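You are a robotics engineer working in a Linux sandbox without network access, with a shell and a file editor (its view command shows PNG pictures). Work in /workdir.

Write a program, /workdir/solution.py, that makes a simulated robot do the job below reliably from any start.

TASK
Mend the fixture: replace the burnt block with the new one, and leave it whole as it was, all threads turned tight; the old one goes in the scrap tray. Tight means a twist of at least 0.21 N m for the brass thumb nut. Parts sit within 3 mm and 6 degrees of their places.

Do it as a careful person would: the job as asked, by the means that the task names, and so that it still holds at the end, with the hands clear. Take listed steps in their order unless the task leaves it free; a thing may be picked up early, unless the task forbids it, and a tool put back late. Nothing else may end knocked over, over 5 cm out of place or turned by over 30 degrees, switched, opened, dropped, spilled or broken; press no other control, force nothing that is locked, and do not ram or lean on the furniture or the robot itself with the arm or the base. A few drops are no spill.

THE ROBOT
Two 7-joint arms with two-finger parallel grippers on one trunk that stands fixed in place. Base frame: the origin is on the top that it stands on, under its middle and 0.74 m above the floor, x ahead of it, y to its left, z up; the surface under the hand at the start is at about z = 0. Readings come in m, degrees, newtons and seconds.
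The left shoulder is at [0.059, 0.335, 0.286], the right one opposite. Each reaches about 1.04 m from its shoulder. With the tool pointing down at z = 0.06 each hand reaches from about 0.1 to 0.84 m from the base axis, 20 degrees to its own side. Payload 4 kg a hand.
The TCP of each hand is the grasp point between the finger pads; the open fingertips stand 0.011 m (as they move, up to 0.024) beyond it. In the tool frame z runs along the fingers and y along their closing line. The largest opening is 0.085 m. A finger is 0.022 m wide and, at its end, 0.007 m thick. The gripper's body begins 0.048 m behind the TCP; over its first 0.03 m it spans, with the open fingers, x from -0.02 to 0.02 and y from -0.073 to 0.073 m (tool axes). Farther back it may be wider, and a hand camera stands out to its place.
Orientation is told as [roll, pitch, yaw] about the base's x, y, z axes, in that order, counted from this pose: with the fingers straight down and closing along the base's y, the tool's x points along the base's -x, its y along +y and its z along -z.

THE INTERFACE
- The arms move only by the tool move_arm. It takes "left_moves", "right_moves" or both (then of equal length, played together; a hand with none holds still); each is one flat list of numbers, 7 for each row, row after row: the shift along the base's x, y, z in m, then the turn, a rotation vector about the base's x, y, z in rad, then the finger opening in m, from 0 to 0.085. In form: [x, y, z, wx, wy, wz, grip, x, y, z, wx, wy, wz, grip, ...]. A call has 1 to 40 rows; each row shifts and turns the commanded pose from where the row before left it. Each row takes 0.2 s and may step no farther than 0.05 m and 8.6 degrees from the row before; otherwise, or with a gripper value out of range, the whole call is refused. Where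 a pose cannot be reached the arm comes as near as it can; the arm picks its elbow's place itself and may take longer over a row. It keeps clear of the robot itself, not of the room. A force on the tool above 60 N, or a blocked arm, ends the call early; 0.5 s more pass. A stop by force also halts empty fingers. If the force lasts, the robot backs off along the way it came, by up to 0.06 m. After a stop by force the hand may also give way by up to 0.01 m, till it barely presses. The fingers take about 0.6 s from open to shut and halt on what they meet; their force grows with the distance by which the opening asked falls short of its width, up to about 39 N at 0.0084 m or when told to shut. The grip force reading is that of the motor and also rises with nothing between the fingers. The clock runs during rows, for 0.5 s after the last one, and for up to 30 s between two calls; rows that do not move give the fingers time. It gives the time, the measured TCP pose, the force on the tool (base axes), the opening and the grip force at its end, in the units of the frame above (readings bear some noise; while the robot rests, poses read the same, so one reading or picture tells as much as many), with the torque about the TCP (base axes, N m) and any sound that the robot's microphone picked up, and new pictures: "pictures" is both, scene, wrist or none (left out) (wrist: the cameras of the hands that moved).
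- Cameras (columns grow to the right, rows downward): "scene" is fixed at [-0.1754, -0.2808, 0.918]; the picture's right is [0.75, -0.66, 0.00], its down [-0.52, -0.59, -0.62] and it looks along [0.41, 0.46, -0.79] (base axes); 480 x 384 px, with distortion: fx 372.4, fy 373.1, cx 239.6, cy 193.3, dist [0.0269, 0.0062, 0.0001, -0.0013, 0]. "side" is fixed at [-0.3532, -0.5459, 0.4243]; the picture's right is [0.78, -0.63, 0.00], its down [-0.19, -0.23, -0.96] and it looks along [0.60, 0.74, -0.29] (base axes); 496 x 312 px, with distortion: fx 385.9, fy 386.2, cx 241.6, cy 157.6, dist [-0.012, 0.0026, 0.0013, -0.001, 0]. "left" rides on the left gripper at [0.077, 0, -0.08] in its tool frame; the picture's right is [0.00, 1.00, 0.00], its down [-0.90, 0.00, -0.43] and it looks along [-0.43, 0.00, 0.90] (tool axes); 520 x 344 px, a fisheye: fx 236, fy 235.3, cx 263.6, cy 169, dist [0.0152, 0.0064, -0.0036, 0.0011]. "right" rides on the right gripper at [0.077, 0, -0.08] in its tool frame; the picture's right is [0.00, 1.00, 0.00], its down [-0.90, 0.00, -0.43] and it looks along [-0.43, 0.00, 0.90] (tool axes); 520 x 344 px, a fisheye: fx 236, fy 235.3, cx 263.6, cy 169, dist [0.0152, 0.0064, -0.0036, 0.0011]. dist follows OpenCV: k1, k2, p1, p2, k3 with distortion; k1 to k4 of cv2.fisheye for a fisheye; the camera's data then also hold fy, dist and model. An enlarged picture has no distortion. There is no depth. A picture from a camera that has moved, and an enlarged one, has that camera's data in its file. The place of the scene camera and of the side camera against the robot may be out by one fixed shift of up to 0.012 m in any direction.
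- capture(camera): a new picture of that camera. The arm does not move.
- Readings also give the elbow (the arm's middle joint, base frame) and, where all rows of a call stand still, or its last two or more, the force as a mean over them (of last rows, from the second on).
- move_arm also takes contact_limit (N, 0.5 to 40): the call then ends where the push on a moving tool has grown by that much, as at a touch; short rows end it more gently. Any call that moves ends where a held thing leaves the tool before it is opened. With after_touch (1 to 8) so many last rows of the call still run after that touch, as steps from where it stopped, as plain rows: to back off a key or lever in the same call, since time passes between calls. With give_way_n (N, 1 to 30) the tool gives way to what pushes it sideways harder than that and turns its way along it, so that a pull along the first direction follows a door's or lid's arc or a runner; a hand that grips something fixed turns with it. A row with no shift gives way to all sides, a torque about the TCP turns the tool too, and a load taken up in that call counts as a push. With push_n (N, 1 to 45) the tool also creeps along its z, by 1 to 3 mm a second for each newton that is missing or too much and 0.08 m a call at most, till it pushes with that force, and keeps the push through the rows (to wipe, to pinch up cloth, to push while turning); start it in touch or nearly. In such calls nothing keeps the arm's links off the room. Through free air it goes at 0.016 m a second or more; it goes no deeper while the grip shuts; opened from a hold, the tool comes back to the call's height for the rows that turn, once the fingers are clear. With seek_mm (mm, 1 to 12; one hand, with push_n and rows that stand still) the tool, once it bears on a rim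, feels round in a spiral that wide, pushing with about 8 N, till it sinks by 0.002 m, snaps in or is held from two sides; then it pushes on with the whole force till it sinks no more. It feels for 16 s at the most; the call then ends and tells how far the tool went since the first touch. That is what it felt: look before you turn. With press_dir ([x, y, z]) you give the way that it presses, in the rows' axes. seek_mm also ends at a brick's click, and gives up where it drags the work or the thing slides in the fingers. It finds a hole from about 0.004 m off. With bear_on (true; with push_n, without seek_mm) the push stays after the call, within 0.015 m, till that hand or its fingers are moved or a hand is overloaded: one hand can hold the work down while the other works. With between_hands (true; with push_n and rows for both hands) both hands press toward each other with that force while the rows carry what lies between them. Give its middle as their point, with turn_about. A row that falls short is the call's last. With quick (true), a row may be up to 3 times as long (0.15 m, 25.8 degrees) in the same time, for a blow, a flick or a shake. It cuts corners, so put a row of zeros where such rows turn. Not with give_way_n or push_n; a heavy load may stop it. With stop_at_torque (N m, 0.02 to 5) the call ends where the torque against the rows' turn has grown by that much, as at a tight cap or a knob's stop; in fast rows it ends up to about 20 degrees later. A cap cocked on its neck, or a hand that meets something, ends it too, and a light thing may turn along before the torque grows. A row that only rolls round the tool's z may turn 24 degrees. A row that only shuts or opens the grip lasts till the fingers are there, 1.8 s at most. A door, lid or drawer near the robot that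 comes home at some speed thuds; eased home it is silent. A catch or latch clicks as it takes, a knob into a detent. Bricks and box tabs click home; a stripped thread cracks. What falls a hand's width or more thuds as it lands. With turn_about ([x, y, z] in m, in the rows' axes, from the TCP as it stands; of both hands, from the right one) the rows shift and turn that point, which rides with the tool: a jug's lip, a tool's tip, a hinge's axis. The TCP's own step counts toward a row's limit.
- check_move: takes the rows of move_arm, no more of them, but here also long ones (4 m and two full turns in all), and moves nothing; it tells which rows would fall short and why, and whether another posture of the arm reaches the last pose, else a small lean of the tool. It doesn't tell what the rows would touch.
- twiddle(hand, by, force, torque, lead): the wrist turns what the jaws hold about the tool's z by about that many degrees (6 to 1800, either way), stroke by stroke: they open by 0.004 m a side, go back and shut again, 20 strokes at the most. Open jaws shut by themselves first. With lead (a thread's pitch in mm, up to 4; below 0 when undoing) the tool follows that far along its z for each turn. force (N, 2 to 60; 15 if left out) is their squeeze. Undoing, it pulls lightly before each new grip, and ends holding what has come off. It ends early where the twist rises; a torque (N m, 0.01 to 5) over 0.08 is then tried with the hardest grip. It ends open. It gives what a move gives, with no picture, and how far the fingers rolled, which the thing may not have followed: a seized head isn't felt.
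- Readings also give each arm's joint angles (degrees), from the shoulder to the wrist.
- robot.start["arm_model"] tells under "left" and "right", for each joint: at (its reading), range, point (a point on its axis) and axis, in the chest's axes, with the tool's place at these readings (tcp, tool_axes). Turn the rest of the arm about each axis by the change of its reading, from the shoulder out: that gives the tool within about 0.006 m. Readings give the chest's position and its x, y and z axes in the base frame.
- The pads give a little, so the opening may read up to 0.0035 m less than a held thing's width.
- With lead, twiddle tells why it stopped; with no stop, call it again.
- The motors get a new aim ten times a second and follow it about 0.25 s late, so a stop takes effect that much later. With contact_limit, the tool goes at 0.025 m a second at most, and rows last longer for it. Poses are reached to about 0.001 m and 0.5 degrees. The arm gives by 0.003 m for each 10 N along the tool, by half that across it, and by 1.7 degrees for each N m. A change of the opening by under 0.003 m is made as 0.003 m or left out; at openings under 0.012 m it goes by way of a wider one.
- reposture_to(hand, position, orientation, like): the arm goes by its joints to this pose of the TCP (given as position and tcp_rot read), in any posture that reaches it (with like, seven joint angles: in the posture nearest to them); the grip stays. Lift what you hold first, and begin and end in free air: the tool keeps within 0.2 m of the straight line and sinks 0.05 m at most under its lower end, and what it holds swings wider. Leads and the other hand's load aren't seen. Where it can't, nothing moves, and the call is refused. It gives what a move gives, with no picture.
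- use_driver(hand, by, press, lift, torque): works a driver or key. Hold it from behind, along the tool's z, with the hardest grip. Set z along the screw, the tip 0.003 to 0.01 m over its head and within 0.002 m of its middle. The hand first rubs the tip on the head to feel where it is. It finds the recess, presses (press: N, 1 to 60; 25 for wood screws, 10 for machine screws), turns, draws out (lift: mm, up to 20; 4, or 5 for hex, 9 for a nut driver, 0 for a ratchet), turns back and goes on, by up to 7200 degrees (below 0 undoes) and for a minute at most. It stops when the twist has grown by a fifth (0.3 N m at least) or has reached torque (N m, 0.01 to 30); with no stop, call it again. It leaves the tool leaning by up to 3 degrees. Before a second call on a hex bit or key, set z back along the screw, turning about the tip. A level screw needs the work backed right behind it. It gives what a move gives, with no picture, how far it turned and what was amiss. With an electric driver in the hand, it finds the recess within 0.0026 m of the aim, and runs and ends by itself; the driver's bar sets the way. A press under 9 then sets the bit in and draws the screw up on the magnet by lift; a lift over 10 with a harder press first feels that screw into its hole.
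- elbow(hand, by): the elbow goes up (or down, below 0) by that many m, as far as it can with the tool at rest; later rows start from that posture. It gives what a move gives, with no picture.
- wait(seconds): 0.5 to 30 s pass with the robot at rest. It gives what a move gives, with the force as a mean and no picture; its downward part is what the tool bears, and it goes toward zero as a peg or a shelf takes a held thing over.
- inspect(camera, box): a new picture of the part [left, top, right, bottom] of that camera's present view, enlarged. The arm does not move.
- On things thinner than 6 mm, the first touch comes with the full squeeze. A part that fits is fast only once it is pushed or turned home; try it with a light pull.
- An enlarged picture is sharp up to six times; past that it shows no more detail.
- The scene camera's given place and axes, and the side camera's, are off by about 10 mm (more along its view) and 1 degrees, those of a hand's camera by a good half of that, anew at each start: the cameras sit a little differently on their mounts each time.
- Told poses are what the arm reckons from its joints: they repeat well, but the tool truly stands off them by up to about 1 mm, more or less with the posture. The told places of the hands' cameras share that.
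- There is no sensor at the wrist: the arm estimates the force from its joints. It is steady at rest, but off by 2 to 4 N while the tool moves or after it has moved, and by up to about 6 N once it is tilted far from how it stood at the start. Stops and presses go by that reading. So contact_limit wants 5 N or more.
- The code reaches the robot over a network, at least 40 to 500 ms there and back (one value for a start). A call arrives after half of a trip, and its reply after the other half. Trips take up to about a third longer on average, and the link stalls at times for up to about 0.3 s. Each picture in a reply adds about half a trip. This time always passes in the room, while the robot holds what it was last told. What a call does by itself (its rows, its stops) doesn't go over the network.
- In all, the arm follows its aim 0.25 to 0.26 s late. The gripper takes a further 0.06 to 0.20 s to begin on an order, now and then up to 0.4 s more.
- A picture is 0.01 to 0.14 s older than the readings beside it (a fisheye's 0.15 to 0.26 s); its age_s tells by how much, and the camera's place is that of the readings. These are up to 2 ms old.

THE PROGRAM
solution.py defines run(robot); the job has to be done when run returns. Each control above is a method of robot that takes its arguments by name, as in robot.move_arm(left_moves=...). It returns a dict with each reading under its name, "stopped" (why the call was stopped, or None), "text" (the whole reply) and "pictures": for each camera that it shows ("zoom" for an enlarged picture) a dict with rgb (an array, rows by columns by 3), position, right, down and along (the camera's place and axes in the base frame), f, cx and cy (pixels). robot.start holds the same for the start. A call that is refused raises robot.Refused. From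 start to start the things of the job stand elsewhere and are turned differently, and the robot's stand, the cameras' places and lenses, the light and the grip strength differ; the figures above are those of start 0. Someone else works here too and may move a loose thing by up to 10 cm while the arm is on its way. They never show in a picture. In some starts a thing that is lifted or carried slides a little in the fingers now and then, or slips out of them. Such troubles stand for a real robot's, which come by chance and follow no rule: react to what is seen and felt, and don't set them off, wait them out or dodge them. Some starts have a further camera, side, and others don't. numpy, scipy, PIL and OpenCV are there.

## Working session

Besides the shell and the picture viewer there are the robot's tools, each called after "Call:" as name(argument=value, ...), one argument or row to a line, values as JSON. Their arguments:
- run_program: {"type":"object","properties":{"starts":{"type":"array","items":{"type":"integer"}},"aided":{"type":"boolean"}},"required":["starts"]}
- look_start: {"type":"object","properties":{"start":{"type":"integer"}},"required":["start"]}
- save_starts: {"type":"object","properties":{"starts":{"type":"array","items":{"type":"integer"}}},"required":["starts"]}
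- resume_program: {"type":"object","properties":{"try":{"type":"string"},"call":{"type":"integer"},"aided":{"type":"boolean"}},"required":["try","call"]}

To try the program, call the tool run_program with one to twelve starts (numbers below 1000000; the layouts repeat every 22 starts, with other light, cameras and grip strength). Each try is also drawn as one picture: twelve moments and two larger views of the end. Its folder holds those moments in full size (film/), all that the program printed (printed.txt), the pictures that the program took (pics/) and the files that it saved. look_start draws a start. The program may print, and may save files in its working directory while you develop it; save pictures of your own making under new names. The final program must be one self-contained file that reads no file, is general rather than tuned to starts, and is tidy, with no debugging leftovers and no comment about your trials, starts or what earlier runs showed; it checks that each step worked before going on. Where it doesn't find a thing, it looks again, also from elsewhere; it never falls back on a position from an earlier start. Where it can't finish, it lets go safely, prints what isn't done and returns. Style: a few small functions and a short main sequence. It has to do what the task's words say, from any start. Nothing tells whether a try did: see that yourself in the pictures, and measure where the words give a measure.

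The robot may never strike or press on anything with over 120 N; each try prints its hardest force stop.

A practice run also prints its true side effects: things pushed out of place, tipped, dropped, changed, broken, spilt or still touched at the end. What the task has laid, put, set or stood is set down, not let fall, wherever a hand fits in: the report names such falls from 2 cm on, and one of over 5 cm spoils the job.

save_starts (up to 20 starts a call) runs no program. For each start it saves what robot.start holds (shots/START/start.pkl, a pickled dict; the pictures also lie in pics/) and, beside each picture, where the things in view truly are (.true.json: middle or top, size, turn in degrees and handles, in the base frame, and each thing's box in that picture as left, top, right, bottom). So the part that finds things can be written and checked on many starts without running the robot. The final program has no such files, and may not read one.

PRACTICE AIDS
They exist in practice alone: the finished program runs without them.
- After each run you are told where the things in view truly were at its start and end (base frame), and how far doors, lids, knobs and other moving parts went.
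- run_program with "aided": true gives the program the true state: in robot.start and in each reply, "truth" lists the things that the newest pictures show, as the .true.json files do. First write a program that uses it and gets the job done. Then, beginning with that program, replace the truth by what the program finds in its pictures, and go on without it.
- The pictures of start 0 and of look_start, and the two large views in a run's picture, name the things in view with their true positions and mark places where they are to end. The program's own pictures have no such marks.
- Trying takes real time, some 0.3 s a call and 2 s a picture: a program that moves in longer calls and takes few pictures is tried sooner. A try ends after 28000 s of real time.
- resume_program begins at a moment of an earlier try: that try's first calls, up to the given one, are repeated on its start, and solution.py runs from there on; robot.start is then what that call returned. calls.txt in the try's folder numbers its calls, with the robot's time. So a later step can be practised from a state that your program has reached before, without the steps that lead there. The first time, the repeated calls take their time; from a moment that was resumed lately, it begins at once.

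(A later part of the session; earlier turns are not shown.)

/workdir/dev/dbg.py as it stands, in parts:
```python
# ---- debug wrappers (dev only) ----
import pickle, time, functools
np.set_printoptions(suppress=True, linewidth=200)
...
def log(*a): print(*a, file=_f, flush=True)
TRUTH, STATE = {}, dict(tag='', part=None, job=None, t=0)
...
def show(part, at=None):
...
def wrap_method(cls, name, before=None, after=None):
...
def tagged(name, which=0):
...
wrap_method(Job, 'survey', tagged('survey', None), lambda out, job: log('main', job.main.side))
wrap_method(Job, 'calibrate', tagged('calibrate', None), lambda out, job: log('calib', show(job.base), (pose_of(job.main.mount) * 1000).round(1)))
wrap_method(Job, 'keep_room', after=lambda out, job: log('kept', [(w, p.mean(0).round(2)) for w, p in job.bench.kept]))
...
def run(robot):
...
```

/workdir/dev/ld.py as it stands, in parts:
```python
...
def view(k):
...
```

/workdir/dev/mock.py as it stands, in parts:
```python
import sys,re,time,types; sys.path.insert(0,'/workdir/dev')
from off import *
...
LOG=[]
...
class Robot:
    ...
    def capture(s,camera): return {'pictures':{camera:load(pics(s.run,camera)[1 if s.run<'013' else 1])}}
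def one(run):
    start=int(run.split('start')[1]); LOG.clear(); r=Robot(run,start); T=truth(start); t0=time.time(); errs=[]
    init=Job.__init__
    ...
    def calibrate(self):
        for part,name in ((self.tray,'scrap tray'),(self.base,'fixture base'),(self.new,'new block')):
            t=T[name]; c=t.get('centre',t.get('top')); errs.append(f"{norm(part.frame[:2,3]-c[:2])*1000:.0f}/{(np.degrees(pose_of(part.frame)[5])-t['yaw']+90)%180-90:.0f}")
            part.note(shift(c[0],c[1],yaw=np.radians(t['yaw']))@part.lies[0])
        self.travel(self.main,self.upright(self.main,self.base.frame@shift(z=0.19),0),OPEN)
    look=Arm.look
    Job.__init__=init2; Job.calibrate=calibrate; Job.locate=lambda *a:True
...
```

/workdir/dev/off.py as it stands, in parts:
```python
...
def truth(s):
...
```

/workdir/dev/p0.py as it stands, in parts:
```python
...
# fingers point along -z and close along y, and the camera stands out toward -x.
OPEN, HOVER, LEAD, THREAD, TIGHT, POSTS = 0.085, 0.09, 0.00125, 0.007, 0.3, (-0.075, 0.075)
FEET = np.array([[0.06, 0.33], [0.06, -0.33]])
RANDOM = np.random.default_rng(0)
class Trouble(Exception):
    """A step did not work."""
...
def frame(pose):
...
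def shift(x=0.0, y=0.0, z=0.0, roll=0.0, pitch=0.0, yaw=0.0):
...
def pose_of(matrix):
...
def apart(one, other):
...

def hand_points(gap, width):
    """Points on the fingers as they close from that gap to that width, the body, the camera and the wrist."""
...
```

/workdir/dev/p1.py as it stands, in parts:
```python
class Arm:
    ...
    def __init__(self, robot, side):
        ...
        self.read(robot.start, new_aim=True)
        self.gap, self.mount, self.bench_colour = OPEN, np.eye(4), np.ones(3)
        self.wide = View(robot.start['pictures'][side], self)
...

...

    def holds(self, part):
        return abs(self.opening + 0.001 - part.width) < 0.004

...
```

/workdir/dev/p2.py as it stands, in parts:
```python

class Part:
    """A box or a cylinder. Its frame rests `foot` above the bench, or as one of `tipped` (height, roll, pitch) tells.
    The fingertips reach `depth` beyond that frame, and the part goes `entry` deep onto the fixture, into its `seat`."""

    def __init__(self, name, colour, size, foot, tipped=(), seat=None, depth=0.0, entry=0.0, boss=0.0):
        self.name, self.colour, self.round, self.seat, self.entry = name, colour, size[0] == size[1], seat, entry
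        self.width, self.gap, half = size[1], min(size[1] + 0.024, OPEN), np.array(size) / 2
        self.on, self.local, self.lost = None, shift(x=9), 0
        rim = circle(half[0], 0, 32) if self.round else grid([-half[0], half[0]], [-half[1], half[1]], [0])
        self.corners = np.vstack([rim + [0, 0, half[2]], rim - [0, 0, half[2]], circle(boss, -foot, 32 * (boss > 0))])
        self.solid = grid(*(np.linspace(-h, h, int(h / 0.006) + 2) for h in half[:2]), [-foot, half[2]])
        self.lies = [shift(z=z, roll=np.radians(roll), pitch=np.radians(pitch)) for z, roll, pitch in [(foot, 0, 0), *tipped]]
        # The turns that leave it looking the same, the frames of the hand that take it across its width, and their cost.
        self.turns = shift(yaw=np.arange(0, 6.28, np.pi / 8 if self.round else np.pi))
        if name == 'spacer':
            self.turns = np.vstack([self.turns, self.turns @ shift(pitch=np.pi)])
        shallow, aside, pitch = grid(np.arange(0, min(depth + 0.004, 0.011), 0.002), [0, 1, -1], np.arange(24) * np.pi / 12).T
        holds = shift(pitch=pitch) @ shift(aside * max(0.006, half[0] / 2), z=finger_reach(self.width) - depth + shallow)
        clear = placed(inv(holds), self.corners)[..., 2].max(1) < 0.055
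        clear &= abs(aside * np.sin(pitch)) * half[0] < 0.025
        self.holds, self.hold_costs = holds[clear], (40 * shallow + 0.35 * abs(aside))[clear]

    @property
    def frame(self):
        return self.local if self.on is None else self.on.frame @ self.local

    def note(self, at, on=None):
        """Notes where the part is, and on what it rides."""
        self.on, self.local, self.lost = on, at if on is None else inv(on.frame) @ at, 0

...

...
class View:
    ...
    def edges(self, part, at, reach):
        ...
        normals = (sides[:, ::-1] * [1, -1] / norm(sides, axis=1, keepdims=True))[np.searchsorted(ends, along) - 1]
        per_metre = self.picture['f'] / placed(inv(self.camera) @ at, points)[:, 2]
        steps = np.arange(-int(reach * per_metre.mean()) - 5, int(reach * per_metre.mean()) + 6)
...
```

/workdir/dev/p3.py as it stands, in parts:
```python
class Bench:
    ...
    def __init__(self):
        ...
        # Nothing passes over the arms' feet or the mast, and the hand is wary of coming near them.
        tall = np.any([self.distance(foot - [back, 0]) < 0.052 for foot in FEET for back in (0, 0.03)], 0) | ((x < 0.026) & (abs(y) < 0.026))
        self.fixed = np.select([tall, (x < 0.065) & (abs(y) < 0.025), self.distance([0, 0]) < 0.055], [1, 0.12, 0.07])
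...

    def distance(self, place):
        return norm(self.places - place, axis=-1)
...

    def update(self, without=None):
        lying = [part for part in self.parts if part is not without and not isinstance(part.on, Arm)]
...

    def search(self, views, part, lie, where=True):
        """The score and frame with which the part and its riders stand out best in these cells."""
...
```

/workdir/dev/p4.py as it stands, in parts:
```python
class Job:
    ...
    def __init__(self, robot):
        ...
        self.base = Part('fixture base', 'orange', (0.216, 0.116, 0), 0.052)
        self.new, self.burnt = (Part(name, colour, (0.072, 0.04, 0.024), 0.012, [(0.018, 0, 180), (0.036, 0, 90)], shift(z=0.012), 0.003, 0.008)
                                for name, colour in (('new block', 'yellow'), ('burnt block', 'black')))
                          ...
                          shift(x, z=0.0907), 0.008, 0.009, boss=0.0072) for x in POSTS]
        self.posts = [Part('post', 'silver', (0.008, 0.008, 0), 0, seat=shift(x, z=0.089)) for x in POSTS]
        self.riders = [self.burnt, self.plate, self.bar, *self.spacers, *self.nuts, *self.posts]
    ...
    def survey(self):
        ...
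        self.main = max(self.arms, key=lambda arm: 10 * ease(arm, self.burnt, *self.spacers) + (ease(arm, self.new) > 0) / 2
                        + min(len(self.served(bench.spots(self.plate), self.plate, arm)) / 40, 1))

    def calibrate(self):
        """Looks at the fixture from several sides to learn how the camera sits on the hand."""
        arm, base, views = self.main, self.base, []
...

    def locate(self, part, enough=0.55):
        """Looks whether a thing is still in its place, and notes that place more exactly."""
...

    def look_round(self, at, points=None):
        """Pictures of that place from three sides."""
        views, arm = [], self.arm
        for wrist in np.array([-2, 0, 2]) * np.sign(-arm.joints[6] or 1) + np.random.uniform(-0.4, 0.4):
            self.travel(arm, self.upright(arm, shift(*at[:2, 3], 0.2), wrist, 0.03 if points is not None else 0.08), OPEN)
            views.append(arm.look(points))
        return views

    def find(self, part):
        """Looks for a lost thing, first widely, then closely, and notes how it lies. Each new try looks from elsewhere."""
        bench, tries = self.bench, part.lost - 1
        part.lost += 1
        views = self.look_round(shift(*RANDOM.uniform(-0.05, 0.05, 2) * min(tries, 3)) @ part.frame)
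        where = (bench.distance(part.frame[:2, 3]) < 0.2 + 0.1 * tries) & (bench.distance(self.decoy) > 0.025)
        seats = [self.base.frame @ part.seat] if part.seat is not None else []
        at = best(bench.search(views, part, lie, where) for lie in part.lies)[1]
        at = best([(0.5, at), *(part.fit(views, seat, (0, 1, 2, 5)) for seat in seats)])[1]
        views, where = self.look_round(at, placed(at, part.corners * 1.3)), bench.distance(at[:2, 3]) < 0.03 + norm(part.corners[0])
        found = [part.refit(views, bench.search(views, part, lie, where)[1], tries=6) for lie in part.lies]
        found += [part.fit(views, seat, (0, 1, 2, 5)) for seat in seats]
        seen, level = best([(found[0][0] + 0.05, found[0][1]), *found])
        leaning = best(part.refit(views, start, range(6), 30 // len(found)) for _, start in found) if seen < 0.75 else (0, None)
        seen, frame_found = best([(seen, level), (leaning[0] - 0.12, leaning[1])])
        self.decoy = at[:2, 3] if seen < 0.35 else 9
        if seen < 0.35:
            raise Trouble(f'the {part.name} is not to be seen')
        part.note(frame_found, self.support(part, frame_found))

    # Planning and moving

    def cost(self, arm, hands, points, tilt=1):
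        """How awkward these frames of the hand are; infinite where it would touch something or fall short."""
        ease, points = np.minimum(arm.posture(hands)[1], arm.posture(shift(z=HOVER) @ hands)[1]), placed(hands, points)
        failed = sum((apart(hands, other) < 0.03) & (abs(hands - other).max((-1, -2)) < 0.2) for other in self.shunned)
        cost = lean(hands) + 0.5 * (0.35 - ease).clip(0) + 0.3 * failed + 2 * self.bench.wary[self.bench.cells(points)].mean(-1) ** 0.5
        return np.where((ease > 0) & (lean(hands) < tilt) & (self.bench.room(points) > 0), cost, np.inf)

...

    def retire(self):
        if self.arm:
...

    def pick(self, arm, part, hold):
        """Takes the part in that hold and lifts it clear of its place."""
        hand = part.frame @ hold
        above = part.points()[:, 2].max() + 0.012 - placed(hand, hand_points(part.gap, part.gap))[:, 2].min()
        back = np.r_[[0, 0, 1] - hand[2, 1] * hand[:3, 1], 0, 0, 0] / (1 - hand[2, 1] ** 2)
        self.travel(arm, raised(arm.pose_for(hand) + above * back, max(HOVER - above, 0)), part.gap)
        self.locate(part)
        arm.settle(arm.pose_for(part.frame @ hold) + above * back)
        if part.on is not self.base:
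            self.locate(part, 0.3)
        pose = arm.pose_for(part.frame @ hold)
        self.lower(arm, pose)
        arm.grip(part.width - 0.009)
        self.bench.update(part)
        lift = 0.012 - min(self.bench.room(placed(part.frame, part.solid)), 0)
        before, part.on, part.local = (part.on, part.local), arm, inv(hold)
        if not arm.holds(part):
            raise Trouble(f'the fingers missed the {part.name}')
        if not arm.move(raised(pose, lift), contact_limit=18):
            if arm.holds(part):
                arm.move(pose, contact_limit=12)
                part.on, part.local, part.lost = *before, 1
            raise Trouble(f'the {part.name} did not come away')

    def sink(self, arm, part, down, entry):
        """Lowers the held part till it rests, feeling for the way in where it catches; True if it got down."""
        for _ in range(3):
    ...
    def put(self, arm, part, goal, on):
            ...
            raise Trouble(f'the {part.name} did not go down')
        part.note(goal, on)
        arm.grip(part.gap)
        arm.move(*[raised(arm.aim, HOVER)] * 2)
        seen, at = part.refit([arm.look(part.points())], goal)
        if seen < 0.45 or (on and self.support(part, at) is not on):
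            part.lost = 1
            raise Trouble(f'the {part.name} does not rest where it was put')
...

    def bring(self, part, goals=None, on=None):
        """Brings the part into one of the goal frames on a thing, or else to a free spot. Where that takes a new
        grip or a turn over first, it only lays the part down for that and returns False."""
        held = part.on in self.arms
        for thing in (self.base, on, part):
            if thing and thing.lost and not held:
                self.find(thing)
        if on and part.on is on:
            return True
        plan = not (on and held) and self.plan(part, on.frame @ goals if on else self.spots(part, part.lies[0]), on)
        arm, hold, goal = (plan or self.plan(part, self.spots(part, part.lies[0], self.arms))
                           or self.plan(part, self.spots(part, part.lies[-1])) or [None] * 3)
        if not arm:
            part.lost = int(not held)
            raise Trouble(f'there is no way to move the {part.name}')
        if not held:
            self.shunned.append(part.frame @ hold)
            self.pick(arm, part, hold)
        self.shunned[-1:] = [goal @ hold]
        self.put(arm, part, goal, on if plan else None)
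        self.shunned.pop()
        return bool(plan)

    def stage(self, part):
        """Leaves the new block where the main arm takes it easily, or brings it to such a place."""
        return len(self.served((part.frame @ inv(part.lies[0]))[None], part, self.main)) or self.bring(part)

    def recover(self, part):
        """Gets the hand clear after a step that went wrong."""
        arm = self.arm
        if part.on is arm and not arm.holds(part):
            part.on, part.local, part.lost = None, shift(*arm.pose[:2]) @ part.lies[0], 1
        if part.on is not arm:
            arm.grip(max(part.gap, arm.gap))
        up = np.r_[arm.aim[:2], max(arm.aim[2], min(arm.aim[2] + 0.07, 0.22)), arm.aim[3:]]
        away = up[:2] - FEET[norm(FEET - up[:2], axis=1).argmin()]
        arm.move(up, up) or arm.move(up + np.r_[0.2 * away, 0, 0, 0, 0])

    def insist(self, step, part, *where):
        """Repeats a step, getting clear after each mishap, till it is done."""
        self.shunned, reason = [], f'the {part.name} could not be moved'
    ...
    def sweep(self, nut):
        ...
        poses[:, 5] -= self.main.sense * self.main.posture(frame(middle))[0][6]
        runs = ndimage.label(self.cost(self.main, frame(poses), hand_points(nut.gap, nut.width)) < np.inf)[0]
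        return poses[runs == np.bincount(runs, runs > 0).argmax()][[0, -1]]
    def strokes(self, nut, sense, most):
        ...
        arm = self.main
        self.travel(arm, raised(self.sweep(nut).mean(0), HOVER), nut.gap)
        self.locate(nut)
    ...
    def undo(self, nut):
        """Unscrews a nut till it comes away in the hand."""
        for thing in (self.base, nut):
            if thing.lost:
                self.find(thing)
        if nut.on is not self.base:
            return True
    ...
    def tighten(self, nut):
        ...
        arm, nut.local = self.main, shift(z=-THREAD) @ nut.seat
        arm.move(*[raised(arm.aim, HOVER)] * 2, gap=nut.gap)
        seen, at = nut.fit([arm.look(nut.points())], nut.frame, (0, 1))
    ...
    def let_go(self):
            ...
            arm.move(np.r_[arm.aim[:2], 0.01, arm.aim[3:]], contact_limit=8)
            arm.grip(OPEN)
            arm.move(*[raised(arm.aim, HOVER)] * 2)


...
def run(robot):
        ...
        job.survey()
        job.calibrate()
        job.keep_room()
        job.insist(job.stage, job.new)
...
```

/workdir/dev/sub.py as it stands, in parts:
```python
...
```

```bash
cd /workdir/dev; mkdir -p old5; cp p?.py dbg.py old5/; cat > /tmp/e.py <<'EOF'
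import sys; sys.path.insert(0,'/workdir/dev')
from sub import *
sub('p0.py', "OPEN, HOVER, LEAD, THREAD, TIGHT, POSTS = 0.085, 0.09,", "OPEN, SLACK, HOVER, LEAD, THREAD, TIGHT, POSTS = 0.085, 0.014, 0.09,")
between('p0.py','def hand_points',None,'''def hand_points(width, slack=SLACK):
    """Points on the fingers as they close by that slack to that width, the body, the camera and the wrist."""
    half, tip = min(width + slack, OPEN) / 2, -finger_reach(width)
    fingers = [grid([-0.011, 0, 0.011], [-half - out, half + out], [z]) for out, z in ((0, tip), (0.007, tip), (0.016, 0), (0.028, 0.02))]
    body = grid(np.linspace(-0.024, 0.024, 5), np.linspace(-0.075, 0.075, 13), [0.044])
    camera = grid(np.linspace(-0.103, -0.05, 5), np.linspace(-0.024, 0.024, 5), [0.066])
    return np.vstack([*fingers, body, camera, *(circle(min(0.03 + 0.15 * z, 0.06), z, 16) for z in np.arange(0.075, 0.37, 0.04))])


def slanted_up(hand):
    """A change of pose that rises by 1 m and keeps between the fingers what is there."""
    return np.r_[[0, 0, 1] - hand[2, 1] * hand[:3, 1], 0, 0, 0] / (1 - hand[2, 1] ** 2)
''')
sub('p1.py', "self.gap, self.mount, self.bench_colour = OPEN, np.eye(4), np.ones(3)", "self.gap, self.mount, self.calibrated, self.bench_colour = OPEN, np.eye(4), False, np.ones(3)",
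 "return abs(self.opening + 0.001 - part.width) < 0.004", "return abs(self.opening + 0.001 - part.span(inv(part.local))) < 0.004")
between('p2.py','class Part:','    @property','''class Part:
    """A box or a cylinder. Its frame rests `foot` above the bench, or as one of `tipped` (height, roll, pitch) tells.
    The fingers close along the y of that frame, or of one of `grips` in it, and reach `depth` beyond its origin.
    The part goes `entry` deep onto the fixture, into its `seat`."""

    def __init__(self, name, colour, size, foot, tipped=(), grips=(), seat=None, depth=0.0, entry=0.0, boss=0.0):
        self.name, self.colour, self.round, self.seat, self.entry = name, colour, size[0] == size[1], seat, entry
        self.on, self.local, self.lost, self.width, half = None, shift(x=9), 0, size[1], np.array(size) / 2
        rim = circle(half[0], 0, 32) if self.round else grid([-half[0], half[0]], [-half[1], half[1]], [0])
        self.corners = np.vstack([rim + [0, 0, half[2]], rim - [0, 0, half[2]], circle(boss, -foot, 32 * (boss > 0))])
        self.solid = grid(*(np.linspace(-h, h, int(h / 0.006) + 2) for h in half[:2]), [-foot, half[2]])
        self.lies = [shift(z=z, roll=np.radians(roll), pitch=np.radians(pitch)) for z, roll, pitch in [(foot, 0, 0), *tipped]]
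        # The turns that leave it looking the same, the frames of the hand that take it, and what each of those costs.
        self.turns = shift(yaw=np.arange(0, 6.28, np.pi / 8 if self.round else np.pi))
        if name == 'spacer':
            self.turns = np.vstack([self.turns, self.turns @ shift(pitch=np.pi)])
        grip, shallow, aside, pitch, yaw = grid(range(len(grips) + 1), np.arange(0, min(depth + 0.004, 0.011), 0.002), [0, 1, -1],
                                                np.arange(24) * np.pi / 12, [0, np.pi]).T
        holds = np.array([np.eye(4), *grips])[grip.astype(int)] @ shift(pitch=pitch) @ shift(yaw=yaw)
        holds = holds @ shift(aside * max(0.006, half[0] / 2.5), z=finger_reach(self.span(holds)) - depth + shallow)
        clear = (placed(inv(holds), self.corners)[..., 2].max(1) < 0.055) & (abs(aside * np.sin(pitch)) * half[0] < 0.025)
        self.holds, self.hold_costs = holds[clear], (40 * shallow + 0.35 * abs(aside) + (grip > 0))[clear]
        self.plain_holds = holds[clear & (shallow == 0) & (aside == 0)]

    def span(self, holds):
        """The part's width between the fingers."""
        return np.ptp(placed(inv(holds), self.corners)[..., 1], axis=-1).round(3)

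''')
sub('p2.py', "per_metre = self.picture['f'] / placed(inv(self.camera) @ at, points)[:, 2]", "per_metre = self.picture['f'] / placed(inv(self.camera) @ at, points)[:, 2].clip(0.05)")
between('p3.py',"        tall = np.any(","    def distance",'''        self.tall = np.any([self.distance(foot - [back, 0]) < 0.052 for foot in FEET for back in (0, 0.03)], 0) | ((x < 0.026) & (abs(y) < 0.026))
        self.fixed = np.select([self.tall | (x < 0.065) & (abs(y) < 0.025), self.distance([0, 0]) < 0.055], [0.12, 0.07])

''')
between('p3.py',"    def update(","    def search",'''    def update(self, without=None, margin=0.01):
        """Maps how high all but this part and the held ones stand, with a margin and with a wider one."""
        lying = [part for part in self.parts if part is not without and not isinstance(part.on, Arm)]
        tops = np.maximum(self.fixed, self.tops(lying))
        self.heights = np.maximum(self.widened(tops, margin), self.widened(self.tall, 0.005))
        self.wary = np.maximum(self.widened(tops, 0.01), self.widened(self.tall, 0.035))

    def room(self, points):
        """How far these points, as a group, stand above what lies under them; -1 among the furniture on the wall."""
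        furniture = (points[..., 0] > 0.38) & (points[..., 2] > 0.28)
        return np.where(furniture, -1, points[..., 2] - self.heights[self.cells(points)]).min(-1)

    def near(self, points):
        """The share of these points that come near something."""
        return (points[..., 2] < self.wary[self.cells(points)]).mean(-1)

    def spots(self, part, lie):
        """Frames on bare bench where the part lies that way, well away from all else and from where it is, the nearest first."""
        taken = [other.points() for other in self.parts if other is not part] + [points for width, points in self.kept if width != part.width]
        taken = np.any([self.cover(points, 0.015) for points in taken], 0)
        room = ndimage.distance_transform_edt(self.bare & ~taken & (self.fixed == 0) & (self.places[..., 0] > -0.07)) * self.CELL
        places = self.places[::6, ::6][room[::6, ::6] > part.width / 2 + 0.012]
        spots = shift(*places.T[..., None], yaw=np.arange(0, 6.28, np.pi / (8 if part.round else 12))).reshape(-1, 4, 4) @ lie
        spots = spots[(room[self.cells(placed(spots, part.solid))].min(-1) > 0.012) & (apart(spots, part.frame) > 0.015)]
        return spots[np.argsort(apart(spots, part.frame))]

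''')
between('p4.py',"        self.new, self.burnt =","        self.posts =",'''        self.new, self.burnt = (Part(name, colour, (0.072, 0.04, 0.024), 0.012, [(0.02, 90, 0), (0.036, 0, 90), (0.018, 0, 180)], [shift(yaw=np.pi / 2)],
                                     shift(z=0.012), 0.003, 0.008) for name, colour in (('new block', 'yellow'), ('burnt block', 'black')))
        self.plate = Part('nest plate', 'blue', (0.18, 0.052, 0.008), 0.004, [], [], shift(z=0.029), 0.0025, 0.064)
        self.bar = Part('press bar', 'silver', (0.1795, 0.0355, 0), 0.026, [(0.02, 49, 0), (0.02, -49, 0)], [], shift(z=0.073), 0.019, 0.026)
        self.spacers = [Part('spacer', 'black', (0.02, 0.02, 0.03), 0.015, [(0.01, 0, 90)], [shift(roll=np.pi / 2)],
                             shift(x, z=0.048), 0.009, 0.056) for x in POSTS]
        self.nuts = [Part('thumb nut', 'yellow', (0.028, 0.028, 0.0106), 0.0107, [(0.013, 0, -90), (0.013, 0, 90), (0.0053, 0, 180)],
                          [shift(z=-0.0027, roll=np.pi / 2)], shift(x, z=0.0907), 0.008, 0.009, boss=0.0072) for x in POSTS]
''')
sub('p4.py', "min(len(self.served(bench.spots(self.plate), self.plate, arm)) / 40, 1))", "min(len(self.served(bench.spots(self.plate, self.plate.lies[0]), self.plate, [arm])) / 80, 1))")
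between('p4.py',"    def calibrate(","    def locate",'''    def calibrate(self, thing, arm):
        """Looks at a thing from several sides to learn how the camera sits on the hand."""
        self.regain(thing)
        views, values, end = [], np.zeros(9), 0.7 * thing.corners[:, 0].max()
        for x, z, wrist in ((0, 0.19, 0), (0, 0.19, 2.1), (-end, 0.16, 1), (end, 0.16, -1), (0, 0.19, -2.1)):
            self.travel(arm, self.upright(arm, shift(z=z) @ thing.frame @ shift(x), wrist, 0.01), OPEN)
            views.append(arm.look(thing.points()))
            thing.note(thing.fit(views[-1:], thing.frame, reach=0.02)[1], thing.on)
        start, details = thing.frame, [thing] + [part for part in (self.bar, *self.nuts) if part.on is thing]
        edges = [(view, np.eye(4), view.edges(thing, thing.refit([view], start, (0, 1, 2, 5))[1], 0.001)) for view in views]
        for reach in (0.003, 0.0015, 0):
            def residue(values):
                at, mount = moved(start, values[6:], (0, 1, 5)), frame(values[:6])
                return np.concatenate([edge[3] * view.misfit(edge, at @ seat, view.told @ mount) for view, seat, edge in edges] + [0.01 * values])

            values = optimize.least_squares(residue, values, loss='cauchy', f_scale=0.0003, x_scale=0.01, gtol=1e-14).x
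            arm.mount = frame(values[:6])
            thing.note(moved(start, values[6:], (0, 1, 5)), thing.on)
            views = [View(view.picture, arm) for view in views]
            edges = [(view, inv(thing.frame) @ part.frame, view.edges(part, part.frame, reach)) for view in views for part in details]
        arm.calibrated = np.median([thing.fit([view], thing.frame)[0] for view in views]) > 0.5 and (abs(values[:6]) < 0.02 + 0.03 * (np.arange(6) > 2)).all()
        if not arm.calibrated:
            arm.mount, thing.lost = np.eye(4), 1
            raise Trouble(f'the {thing.name} is not where it was')
        return True

''')
between('p4.py',"    def look_round(","    # Planning",'''    def look_round(self, at, points=None):
        """Pictures of that place from three sides."""
        views, arm = [], self.arm or self.main
        for wrist in np.array([-2, 0, 2]) * np.sign(-arm.joints[6] or 1) + RANDOM.uniform(-0.4, 0.4):
            self.travel(arm, self.upright(arm, shift(*at[:2, 3], 0.2), wrist, 0.03 if points is not None else 0.08), OPEN)
            views.append(arm.look(points))
        return views

    def find(self, part):
        """Looks for a lost thing, first widely, then closely, and notes how it lies. Each new try looks from elsewhere."""
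        bench, tries = self.bench, part.lost - 1
        part.lost += 1
        views = self.look_round(shift(*RANDOM.uniform(-0.05, 0.05, 2) * min(tries, 3)) @ part.frame)
        where = (bench.distance(part.frame[:2, 3]) < 0.2 + 0.1 * tries) & (bench.distance(self.decoy) > 0.025)
        lies, seats = part.lies[:1], []
        if part.seat is not None and self.arm.calibrated:
            lies, seats = part.lies, [self.base.frame @ part.seat]
        at = best(bench.search(views, part, lie, where) for lie in lies)[1]
        at = best([(0.5, at), *(part.fit(views, seat, (0, 1, 2, 5)) for seat in seats)])[1]
        views, where = self.look_round(at, placed(at, part.corners * 1.3)), bench.distance(at[:2, 3]) < 0.03 + norm(part.corners[0])
        found = [part.refit(views, bench.search(views, part, lie, where)[1], tries=6) for lie in lies]
        found += [part.fit(views, seat, (0, 1, 2, 5)) for seat in seats]
        seen, level = best([(found[0][0] + 0.05, found[0][1]), *found])
        leaning = best(part.refit(views, start, range(6), 30 // len(found)) for _, start in found) if seats and seen < 0.75 else (0, None)
        seen, frame_found = best([(seen, level), (leaning[0] - 0.12, leaning[1])])
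        self.decoy = at[:2, 3] if seen < 0.3 else 9
        if seen < 0.3:
            raise Trouble(f'the {part.name} is not to be seen')
        part.note(frame_found, self.support(part, frame_found))

    def regain(self, *things):
        for thing in things:
            if thing and thing.lost:
                self.find(thing)

''')
between('p4.py',"    def cost(","    def retire",'''    def cost(self, arm, hands, widths, tilt=1.1):
        """How awkward these frames of the hand are for grips that wide; infinite where it would touch something or fall short."""
        ease = np.minimum(arm.posture(hands)[1], arm.posture(shift(z=HOVER) @ hands)[1])
        failed = sum((apart(hands, other) < 0.03) & (abs(hands - other).max((-1, -2)) < 0.2) for other in self.shunned)
        cost = np.where((ease > 0) & (lean(hands) < tilt), 0.5 * (0.35 - ease).clip(0) + 0.3 * failed, np.inf)
        for width in np.unique(widths):
            these = (cost < np.inf) & (widths == width)
            points = placed(hands[these], hand_points(width))
            cost[these] += np.where(self.bench.room(points) > 0, 2 * self.bench.near(points) ** 0.5, np.inf)
        return cost

    def upright(self, arm, at, wrist, leeway=0.0):
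        """A pose there, or with some leeway nearby, with the fingers down and the last joint near that angle."""
        self.bench.update(margin=0.005)
        around = np.vstack([[0, 0, 0], *(circle(times * leeway, 0, 8) for times in (1, 2, 4, 8))])
        hands = shift(*(at[:3, 3] + around).T[..., None], yaw=np.arange(0, 6.28, 0.1)).reshape(-1, 4, 4)
        cost = self.cost(arm, hands, 0.036).clip(0, 99) + abs(arm.posture(hands)[0][:, 6] - wrist)
        return arm.pose_for(hands[np.argmin(cost + 15 * apart(hands @ shift(-leeway / 2), at))])

    def served(self, spots, part, arms):
        """Some of the spots where all these arms take the part easily: from above or, if it is tipped, aslant so as to right it."""
        self.bench.update(part)
        holds = part.plain_holds
        holds = holds[(lean(holds) < max(lean(spots[:1]).sum() - 0.7, 0.1)) & (lean(spots[:1] @ holds[:, None]) < 0.8).all(1)]
        for arm in arms:
            spots = spots[(arm.posture(spots[:, None] @ holds)[1] > 0.1).any(1)]
        spots = spots[np.isin(np.arange(len(spots)) + 1, np.geomspace(1, len(spots) + 1, 4000).astype(int))]
        for arm in arms:
            hands = shift(z=0.01 * lean(spots[:1]).sum()) @ spots[:, None] @ holds
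            spots = spots[(self.cost(arm, hands, part.span(holds)) + (part.span(holds) != part.width) * (lean(holds) < 0.1) < 0.6).any(1)]
        return spots

    def spots(self, part, lie, helped=False):
        """Frames for the part on the bench, if possible where the main arm takes it easily, or if helped both arms."""
        spots = self.bench.spots(part, lie)
        choices = (self.served(spots, part, arms) for arms in [self.arms] * helped + [[self.main], []])
        return next(filter(len, choices), spots)

    def keep_room(self):
        """Keeps spots free for the long parts, and one where a block can go from one hand to the other."""
        for part in (self.plate, self.bar, self.new):
            self.bench.kept += [(part.width, placed(spot, part.corners)) for spot in self.spots(part, part.lies[0], part is self.new)[:1]]

    def plan(self, part, goals, on=None):
        """The arm, hold and goal that move the part with the least tilt and travel; None if there are none."""
        self.bench.update(part, 0.0025)
        held, fixture, found = part.on in self.arms, self.base in (on, part.on), [(-np.inf, None)]
        turns, holds = (part.turns[:1], inv(part.local)[None]) if held else (part.turns, part.holds)
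        widths, tilt, slant = part.span(holds), 0.6 if fixture else 1.1, np.arccos((goals[:, 2, :3] @ holds[:, :3, 2].T).clip(-1, 1))
        for arm in [part.on] if held else [self.main] if fixture else self.arms:
            starts = part.frame @ turns[:, None] @ holds
            wrist = arm.posture(starts)[0][..., 6]
            first = 0 * wrist if held else self.cost(arm, starts, widths, tilt) + lean(starts) + part.hold_costs + 0.01 * abs(wrist - arm.joints[6])
            rough = first.min(0) + slant + apart(goals, part.frame)[:, None] + 0.6 * (arm is not self.arm)
            rough[(slant > tilt) | (fixture & (widths != part.width))] = np.inf
            order = np.argsort(rough, axis=None)[:np.isfinite(rough).sum()]
            for batch in range(0, len(order), 12000):
                goal, hold = np.unravel_index(order[batch:batch + 12000], rough.shape)
                ends, turn = goals[goal] @ holds[hold], first.argmin(0)[hold]
                total = rough[goal, hold] + self.cost(arm, ends, widths[hold], tilt) + 0.02 * abs(arm.posture(ends)[0][:, 6] - wrist[turn, hold])
                i = total.argmin()
                if total[i] < np.inf:
                    found.append((-total[i], (arm, turns[turn[i]] @ holds[hold[i]], goals[goal[i]] @ inv(turns[turn[i]]))))
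                    break
        return best(found)[1]

    def travel(self, arm, goal, gap=None):
        """Takes the hand to the goal, or as far above it as is clear, by the lowest and shortest of some arcs."""
        if arm is not self.arm:
            self.retire()
            arm.reposture(arm.home)
            arm.reposture(arm.door(frame(goal)))
            self.arm = arm
        arm.gap, share, bench = min(gap or arm.gap, OPEN), np.linspace(0, 1, 100)[:, None], self.bench
        bench.update()
        load = [placed(part.local, part.solid) for part in bench.parts if part.on is arm]
        points = np.vstack([hand_points(arm.gap, 0) * [0.94, 0.94, 1], *load])
        bows = grid([0, 0.04, -0.05, 0.09, 0.15, 0.22], [0, 0.07, -0.07], [0, 0.06, 0.12, 0.2], [0], [0], [0])
        line, bulge = arm.aim + share * (goal - arm.aim), np.sin(np.pi * share) ** 0.7
        paths = np.vstack([line + bulge * (bows[:, None] - line * [0, 0, 0, straighten, straighten, 0]) for straighten in (0, 1)])
        for _ in range(2):
            lift, ease = (0.018 - bench.room(placed(frame(paths), points))).clip(0), arm.posture(frame(paths))[1]
            blocked = (lift > 0.3) | (ease < -0.25)
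            z = paths[..., 2] + lift * ~blocked
            paths[..., 2] = np.minimum(np.maximum.accumulate(z, 1), np.maximum.accumulate(z[:, ::-1], 1)[:, ::-1])
        barred = (blocked & ~np.logical_and.accumulate(blocked, 1)).any(1) | blocked[:, -1]  # A way may begin in a bad place.
        lengths = norm(np.diff(paths[..., :3], axis=1), axis=2).sum(1)
        near = 5 * bench.near(placed(frame(paths), points)) + len(load) * 0.3 * bench.widened(bench.fixed > 0, 0.05)[bench.cells(paths)]
        way = np.argmin(lengths + 2 * z.max(1) + (0.3 - ease.min(1)).clip(0) + (near + 30 * (blocked | (ease < 0))).mean(1) + 99 * barred)
        if barred[way]:
            raise Trouble('there is no clear way')
        count = int(max(lengths[way] / 0.028, abs(np.diff(paths[way, :, 3:], axis=0)).sum() / 0.135)) + 1
        path = paths[way, np.linspace(0, 99, count + 1).round().astype(int)]
        path[:, 2] = ndimage.maximum_filter1d(path[:, 2], 3)
        if not arm.move(path[0], *path, path[-1]):
            raise Trouble('the arm was stopped on its way')

''')
between('p4.py',"    def pick(","    def sink",'''    def pick(self, arm, part, hold):
        """Takes the part in that hold and lifts it clear of its place."""
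        hand, width = part.frame @ hold, part.span(hold)
        above = part.points()[:, 2].max() + 0.012 - placed(hand, hand_points(width))[:, 2].min()
        self.travel(arm, raised(arm.pose_for(hand) + above * slanted_up(hand), max(HOVER - above, 0)), width + SLACK)
        self.locate(part)
        if apart(part.frame @ hold, hand) > 0.008:
            raise Trouble(f'the {part.name} has been moved')
        arm.settle(arm.pose_for(part.frame @ hold) + above * slanted_up(hand))
        if part.on is not self.base:
            self.locate(part, 0.3)
        pose = arm.pose_for(part.frame @ hold)
        self.lower(arm, pose)
        arm.grip(width - 0.009)
        self.bench.update(part)
        lift = 0.012 - min(self.bench.room(placed(part.frame, part.solid)), 0)
        before, part.on, part.local = (part.on, part.local), arm, inv(hold)
        if not arm.holds(part):
            raise Trouble(f'the fingers missed the {part.name}')
        if not arm.move(raised(pose, lift), contact_limit=18):
            if arm.holds(part):
                arm.move(pose, contact_limit=12)
                part.on, part.local, part.lost = *before, 1
            raise Trouble(f'the {part.name} did not come away')

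''')
sub('p4.py', '''        part.note(goal, on)
        arm.grip(part.gap)
        arm.move(*[raised(arm.aim, HOVER)] * 2)
        seen, at = part.refit([arm.look(part.points())], goal)
        if seen < 0.45 or (on and self.support(part, at) is not on):
''','''        high = arm.pose[2] > down[2] + 0.0035
        part.note(goal, on)
        arm.release()
        seen, at = part.refit([arm.look(part.points())], goal)
        if seen < 0.45 or (self.support(part, at) is not on if on else high):
''')
sub('p1.py', "    def holds(self, part):", '''    def release(self):
        """Opens the fingers a little and draws them up."""
        self.grip(max(self.gap, min(self.opening + SLACK, OPEN)))
        clear = self.aim + 0.03 * slanted_up(self.frame)
        self.move(clear, *[raised(clear, HOVER - 0.03)] * 2)

    def holds(self, part):''')
between('p4.py',"    def bring(","    def insist",'''    def bring(self, part, goals=None, on=None):
        """Brings the part into one of the goal frames on a thing, or else to a free spot. Where that takes a new
        grip or a turn over first, it only lays the part down for that and returns False."""
        held = part.on in self.arms
        if not held:
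            self.regain(self.base, on, part)
        if on and part.on is on:
            return True
        plan = not (on and held) and self.plan(part, on.frame @ goals if on else self.spots(part, part.lies[0]), on)
        detours = (self.plan(part, self.spots(part, lie, helped=True)) for lie in part.lies)
        arm, hold, goal = plan or next(filter(None, detours), [None] * 3)
        if not arm:
            part.lost = int(not held)
            raise Trouble(f'there is no way to move the {part.name}')
        if not arm.calibrated:
            return not self.calibrate(part, arm)
        if not held:
            self.shunned.append(part.frame @ hold)
            self.pick(arm, part, hold)
        self.shunned[-1:] = [goal @ hold]
        self.put(arm, part, goal, on if plan else None)
        self.shunned.pop()
        return bool(plan)

    def stage(self, part):
        """Leaves the new block where the main arm takes it easily, or brings it to such a place."""
        lying_well = part.on is None and not part.lost and lean(part.frame) < 0.1
        return (lying_well and len(self.served(part.frame[None], part, [self.main]))) or self.bring(part)

    def recover(self, part):
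        """Gets the hand clear after a step that went wrong."""
        arm = self.arm
        if part.on is arm and not arm.holds(part):
            part.on, part.local, part.lost = None, shift(*arm.pose[:2]) @ part.lies[0], 1
        if part.on is not arm:
            arm.grip(max(arm.gap, min(arm.opening + SLACK, OPEN)))
        up = np.r_[arm.aim[:2], max(arm.aim[2], min(arm.aim[2] + 0.07, 0.2)), arm.aim[3:]]
        away = up[:2] - FEET[norm(FEET - up[:2], axis=1).argmin()]
        arm.move(up, up) or arm.move(up + np.r_[0.2 * away, 0, 0, 0, 0])

''')
sub('p4.py', "runs = ndimage.label(self.cost(self.main, frame(poses), hand_points(nut.gap, nut.width)) < np.inf)[0]", "runs = ndimage.label(self.cost(self.main, frame(poses), nut.width) < np.inf)[0]",
 "HOVER), nut.gap)", "HOVER), nut.width + SLACK)",
 '''        for thing in (self.base, nut):
            if thing.lost:
                self.find(thing)
''', '''        self.regain(self.base, nut)
''',
 "arm.move(*[raised(arm.aim, HOVER)] * 2, gap=nut.gap)", "arm.release()",
 '''            arm.grip(OPEN)
            arm.move(*[raised(arm.aim, HOVER)] * 2)
''', '''            arm.release()
''', "        job.calibrate()\n", "        job.insist(job.calibrate, job.base, job.main)\n")
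sub('dbg.py', "wrap_method(Job, 'calibrate', tagged('calibrate', None), lambda out, job: log('calib', show(job.base), (pose_of(job.main.mount) * 1000).round(1)))",
 "wrap_method(Job, 'calibrate', tagged('calibrate'), lambda out, job, thing, arm: log('calib', arm.side, show(thing), (pose_of(arm.mount) * 1000).round(1)))",
 "import pickle, time, functools", "import pickle, time, functools, warnings\nwarnings.filterwarnings('ignore', message='Gimbal')")
sub('mock.py', "    def calibrate(self):\n", "    def calibrate(self,thing,arm):\n        arm.calibrated=True\n        if thing is not self.base: return True\n", "0.19),0),OPEN)\n", "0.19),0),OPEN); return True\n", "errs.append(", "errs.append(")
EOF
python3 /tmp/e.py && cd /workdir && ls -d runs/019* runs/012* runs/020* | tr '\n' ' ' && time python3 dev/mock.py '020_*'
```

```text
runs/012_start0 runs/012_start10 runs/012_start11 runs/012_start15 runs/012_start16 runs/012_start18 runs/012_start2 runs/012_start21 runs/012_start3 runs/012_start5 runs/012_start6 runs/012_start9 runs/019_start0 runs/019_start10 runs/019_start12 runs/019_start13 runs/019_start14 runs/019_start17 runs/019_start2 runs/019_start4 runs/019_start5 runs/019_start8 runs/020_start0 runs/020_start10 runs/020_start13 runs/020_start14 runs/020_start2 runs/020_start4 0 llrrnnnn ['-', '-', '-', '-'] ['9/2', '13/-3', '8/6'] main ri CRASH AttributeError("'types.SimpleNamespace' object has no attribute 'classes'") [('find', 112), ('search', 102), ('<lambda>', 95)]
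t 1096.9999999999998 troubles ['there is no way to move the press bar'] cpu 34
10 llnnnn ['-', '-', '-', '-'] ['13/2', '2/2', '16/-2'] main le CRASH AttributeError("'types.SimpleNamespace' object has no attribute 'classes'") [('find', 112), ('search', 102), ('<lambda>', 95)]
t 981.3999999999965 troubles ['there is no way to move the press bar'] cpu 28
13 llrrnnnn ['-', '-', '-', '-'] ['5/2', '8/3', '7/3'] main ri CRASH AttributeError("'types.SimpleNamespace' object has no attribute 'classes'") [('find', 112), ('search', 102), ('<lambda>', 95)]
t 853.1999999999944 troubles ['there is no way to move the press bar'] cpu 36
14 llnnnn ['-', '-', '-', '-'] ['3/2', '10/0', '6/-1'] main le CRASH AttributeError("'types.SimpleNamespace' object has no attribute 'classes'") [('find', 112), ('search', 102), ('<lambda>', 95)]
t 954.0000000000052 troubles ['there is no way to move the press bar'] cpu 28
2 lllnnnn ['-', '-', '-', '-'] ['11/1', '13/2', '10/-3'] main le CRASH AttributeError("'types.SimpleNamespace' object has no attribute 'classes'") [('find', 112), ('search', 102), ('<lambda>', 95)]
t 1109.9999999999957 troubles ['there is no way to move the press bar'] cpu 32
4 rrllnnnn ['-', '-', '-', '-'] ['7/-2', '1/-3', '9/-3'] main le CRASH AttributeError("'types.SimpleNamespace' object has no attribute 'classes'") [('find', 112), ('search', 102), ('<lambda>', 95)]
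t 980.3999999999961 troubles ['there is no way to move the press bar'] cpu 35
real	1m39.674s
user	2m56.370s
sys	0m13.155s
```

```bash
cd /workdir/dev; sed -i 's/axis=-1).round(3)/axis=-1).round(4)/' p2.py; cat > dropmock.py <<'EOF'
"""Planner-only test: drops parts at random places and lies, counts the steps to recover."""
import sys; sys.argv, ARGS = sys.argv[:1], sys.argv[1:]
exec(open('/workdir/dev/mock.py').read().split("def one(run)")[0])
NAMESEL, N, SEED = ARGS[1].split(','), int(ARGS[2]), int(ARGS[3]) if len(ARGS) > 3 else 0
def one(run):
    start=int(run.split('start')[1]); r=Robot(run,start); T=truth(start); rng=np.random.default_rng(start+SEED)
    job=Job(r); r.job=job; job.survey(); look=Arm.look
    for part,name in ((job.tray,'scrap tray'),(job.base,'fixture base'),(job.new,'new block')):
        t=T[name]; c=t.get('centre',t.get('top')); part.note(shift(c[0],c[1],yaw=np.radians(t['yaw']))@part.lies[0])
    for a in job.arms: a.calibrated=True
    Job.locate=lambda *a:True; Arm.look=lambda s,points=None: None
    def find(self,part): part.lost=0
    Job.find=find
    job.travel(job.main,job.upright(job.main,job.base.frame@shift(z=0.19),0),OPEN); job.keep_room(); job.insist(job.stage,job.new)
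    steps=[(p,) for p in [*job.nuts,job.bar,*job.spacers,job.plate]]+[(job.burnt,tray_places(job.burnt),job.tray)]+[(p,p.seat@p.turns,job.base) for p in [job.new,job.plate,*job.spacers,job.bar,*job.nuts]]
    out=[]
    for part,*where in steps:
        snap=lambda:[(p,p.on,p.local.copy()) for p in job.bench.parts]
        def restore(s):
            for p,on,l in s: p.on,p.local,p.lost=on,l,0
        a=part.frame; s0=snap(); job.insist(job.bring,part,*where); b=part.frame; s1=snap()
        for _ in range(N*any(n in part.name for n in NAMESEL)):
            restore(s0); job.bench.update(part,0); lie=int(rng.integers(len(part.lies)))
            for _ in range(200):
                u=rng.random(); xy=a[:2,3]*u+b[:2,3]*(1-u)+rng.normal(0,0.04,2); F=shift(*xy,yaw=rng.uniform(0,6.28))@part.lies[lie]
                if job.bench.heights[job.bench.cover(placed(F,part.corners),0.002)].max()==0: break
            else: continue
            part.note(F); LOG.clear(); t=time.time(); STATE['troubles']=[]
            gap=ndimage.distance_transform_edt(job.bench.heights==0)[job.bench.cover(placed(F,part.corners))].min()*2.5
            try: job.insist(job.bring,part,*where); res='ok'
            except Trouble as e: res='FAIL '+str(e)[:24]
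            n=sum(l.startswith('== bring') for l in LOG)
            out.append((part.name,lie,res,n,f"{start} {part.name} {'back' if where else 'off'} lie {lie} at {xy.round(3)} yaw {pose_of(F@inv(part.lies[lie]))[5]:.2f} gap {gap:.0f} n {n} {res} cpu {time.time()-t:.0f} {[x[:20] for x in STATE['troubles'][:2]]}"))
            if res!='ok' or n>3: open(f'/tmp/dm{start}_{len(out)}.txt','w').write(out[-1][-1]+'\n'+'\n'.join(LOG))
        restore(s1)
    return out
if __name__=='__main__':
    runs=[os.path.basename(d) for a in ARGS[0].split(',') for d in sorted(glob.glob('/workdir/runs/'+a))]; res=[]
    with Pool(2,maxtasksperchild=1) as p:
        for o in p.imap(one,runs):
            res+=o
            for x in o:
                if x[2]!='ok' or x[3]>4: print(x[-1],flush=True)
    for key in sorted({x[:2] for x in res}): print(key,''.join(str(min(x[3],9)) if x[2]=='ok' else 'F' for x in res if x[:2]==key))
EOF
python3 - <<'EOF'
import sys; sys.path.insert(0,'/workdir/dev')
from sub import *
sub('dropmock.py',"    def find(self,part): part.lost=0\n","    def find(self,part):\n        if part.lost and STATE['troubles'][-1:] and 'no way' in STATE['troubles'][-1]: STATE['troubles']+=['']; raise Stop()\n        part.lost=0\n",
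"def one(run):\n    start","class Stop(Exception): pass\ndef one(run):\n    start","            except Trouble as e: res='FAIL '+str(e)[:24]\n","            except (Trouble,Stop) as e: res='FAIL '+str(e)[:24]\n")
EOF
cd /workdir; time python3 dev/mock.py '020_*'
```

```text
0 llrrrrrrrrrrrrrr [] ['9/2', '13/-3', '8/6'] main ri t 1967.2000000000037 troubles [] cpu 48
10 llllllllllllll [15] ['13/2', '2/2', '16/-2'] main le t 1825.4000000000065 troubles [] cpu 43
13 llrrrrrrrrrrrrrr [] ['5/2', '8/3', '7/3'] main ri t 1543.9999999999948 troubles [] cpu 52
14 llllllllllllll [] ['3/2', '10/0', '6/-1'] main le t 1763.5999999999872 troubles [] cpu 45
2 lllllllllllllll [15] ['11/1', '13/2', '10/-3'] main le t 2009.400000000021 troubles [] cpu 50
4 rrllllllllllllll [15] ['7/-2', '1/-3', '9/-3'] main le t 1753.5999999999835 troubles [] cpu 53
real	2m28.091s
user	4m13.335s
sys	0m27.759s
```

```bash
cd /workdir; time timeout 560 python3 dev/dropmock.py '019_start0,019_start2,019_start10,019_start12' nut,spacer 2
```

```text
0 thumb nut off lie 3 at [0.079 0.083] yaw -0.86 gap 44 n 12 FAIL there is no clear way cpu 35 ['there is no clear wa', 'there is no clear wa']
0 spacer off lie 1 at [0.178 0.125] yaw 1.43 gap 6 n 12 FAIL there is no clear way cpu 29 ['there is no clear wa', 'there is no clear wa']
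0 spacer off lie 1 at [0.155 0.137] yaw 2.11 gap 6 n 2 FAIL  cpu 4 ['there is no way to m', '']
0 spacer back lie 1 at [0.151 0.129] yaw 1.42 gap 4 n 5 ok cpu 13 ['there is no clear wa', 'there is no clear wa']
2 thumb nut off lie 3 at [0.137 0.709] yaw 1.73 gap 12 n 12 FAIL the thumb nut could not  cpu 66 []
2 thumb nut off lie 3 at [0.023 0.554] yaw 0.66 gap 55 n 12 FAIL the thumb nut could not  cpu 67 []
2 thumb nut off lie 3 at [0.054 0.73 ] yaw -0.95 gap 51 n 12 FAIL the thumb nut could not  cpu 64 []
2 spacer off lie 1 at [0.123 0.769] yaw -0.87 gap 30 n 12 FAIL there is no way to move  cpu 10 ['there is no clear wa', 'there is no way to m']
2 spacer off lie 1 at [0.14  0.802] yaw -1.07 gap 27 n 12 FAIL there is no way to move  cpu 12 ['there is no clear wa', 'there is no way to m']
2 spacer back lie 1 at [0.191 0.721] yaw -2.68 gap 15 n 12 FAIL there is no way to move  cpu 9 ['there is no clear wa', 'there is no way to m']
2 thumb nut back lie 1 at [0.249 0.696] yaw 2.87 gap 48 n 12 FAIL there is no clear way cpu 12 ['there is no clear wa', 'there is no clear wa']
10 thumb nut off lie 3 at [ 0.201 -0.223] yaw 0.91 gap 9 n 12 FAIL the thumb nut could not  cpu 39 []
10 thumb nut off lie 3 at [ 0.236 -0.258] yaw 1.65 gap 20 n 12 FAIL the thumb nut could not  cpu 31 []
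10 spacer back lie 1 at [-0.069 -0.262] yaw 2.73 gap 39 n 12 FAIL there is no way to move  cpu 5 ['there is no clear wa', 'there is no way to m']
10 thumb nut back lie 3 at [ 0.208 -0.216] yaw 0.67 gap 5 n 12 FAIL the thumb nut could not  cpu 25 []
10 thumb nut back lie 2 at [ 0.276 -0.29 ] yaw 3.01 gap 32 n 12 FAIL the thumb nut could not  cpu 27 []
10 thumb nut back lie 2 at [0.267 0.042] yaw -2.43 gap 31 n 12 FAIL the thumb nut could not  cpu 24 []
12 thumb nut off lie 2 at [0.286 0.026] yaw -0.34 gap 30 n 6 ok cpu 8 ['there is no clear wa', 'there is no clear wa']
12 thumb nut off lie 3 at [0.266 0.   ] yaw -0.34 gap 18 n 12 FAIL there is no clear way cpu 24 ['there is no clear wa', 'there is no clear wa']
('spacer', 0) 1111111111111111
('spacer', 1) FF235FFF221F3233
('thumb nut', 0) 11111
('thumb nut', 1) 1234F3433
('thumb nut', 2) 2242FF263
('thumb nut', 3) F4FFFFFFF
real	7m24.162s
user	12m35.802s
sys	1m1.542s
```

```bash
cd /tmp; for f in $(grep -l "0.079 0.083\|0.023 0.554\|0.123 0.769\|0.276 -0.29\|0.249 0.696" dm*_*.txt); do head -1 $f; grep -E "^(plan|TROUBLE)" $f | cut -c1-150 | sed 's/  */ /g' | head -7; done
```

```text
0 thumb nut off lie 3 at [0.079 0.083] yaw -0.86 gap 44 n 12 FAIL there is no clear way cpu 35 ['there is no clear wa', 'there is no clear wa']
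plan 324 none
plan 270 none
plan 63 left from [ 0.1 0.07 0.02 -0. 1.05 -0.47] to [ 0.09 -0.17 0.03 0. -0.52 -0. ]
TROUBLE there is no clear way | thumb nut [79 83 8] lean 180 
plan 324 none
plan 270 none
plan 63 left from [ 0.1 0.07 0.02 -0. 1.05 -0.47] to [ 0.09 -0.17 0.03 0. -0.52 -0. ]
10 thumb nut back lie 2 at [ 0.276 -0.29 ] yaw 3.01 gap 32 n 12 FAIL the thumb nut could not  cpu 27 []
plan 16 none
plan 6 none
plan 32 right from [ 0.28 -0.28 0.03 -0.39 0. -0.13] to [ 0.14 0.12 0.04 0. 0. -0. ]
plan 16 none
plan 6 none
plan 31 right from [ 0.14 0.12 0.03 0. 0. -0. ] to [ 0.12 0.12 0.03 0. 0. -0. ]
plan 16 none
2 thumb nut back lie 1 at [0.249 0.696] yaw 2.87 gap 48 n 12 FAIL there is no clear way cpu 12 ['there is no clear wa', 'there is no clear wa']
plan 16 none
plan 562 none
plan 17 left from [0.25 0.7 0.03 0. 0. 2.87] to [0.11 0.05 0.03 0. 0. 3.14]
plan 16 none
plan 883 left from [ 0.12 0.05 0.03 0. -0.79 3.14] to [ 0.14 0.02 0.02 -0. 0.79 -0. ]
TROUBLE there is no clear way | thumb nut [107 45 13] lean 90 
plan 16 none
2 thumb nut off lie 3 at [0.023 0.554] yaw 0.66 gap 55 n 12 FAIL the thumb nut could not  cpu 67 []
plan 877 none
plan 874 none
plan 25 none
plan 27 none
plan 55 left from [ 0.02 0.56 0.03 0. -0.26 -0.91] to [ 0.23 0.1 0.03 0. -0.26 1.57]
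plan 1079 none
plan 1043 none
2 spacer off lie 1 at [0.123 0.769] yaw -0.87 gap 30 n 12 FAIL there is no way to move  cpu 10 ['there is no clear wa', 'there is no way to m']
plan 923 left from [ 0.12 0.78 0.03 -0. -0.52 -0.87] to [ 0.14 0.8 0.02 -0. 1.05 -0. ]
TROUBLE there is no clear way | spacer [123 769 22] lean 90 
plan 916 none
plan 708 none
plan 17 none
TROUBLE there is no way to move the spacer | spacer [123 769 92] lean 90 
plan 916 none
```

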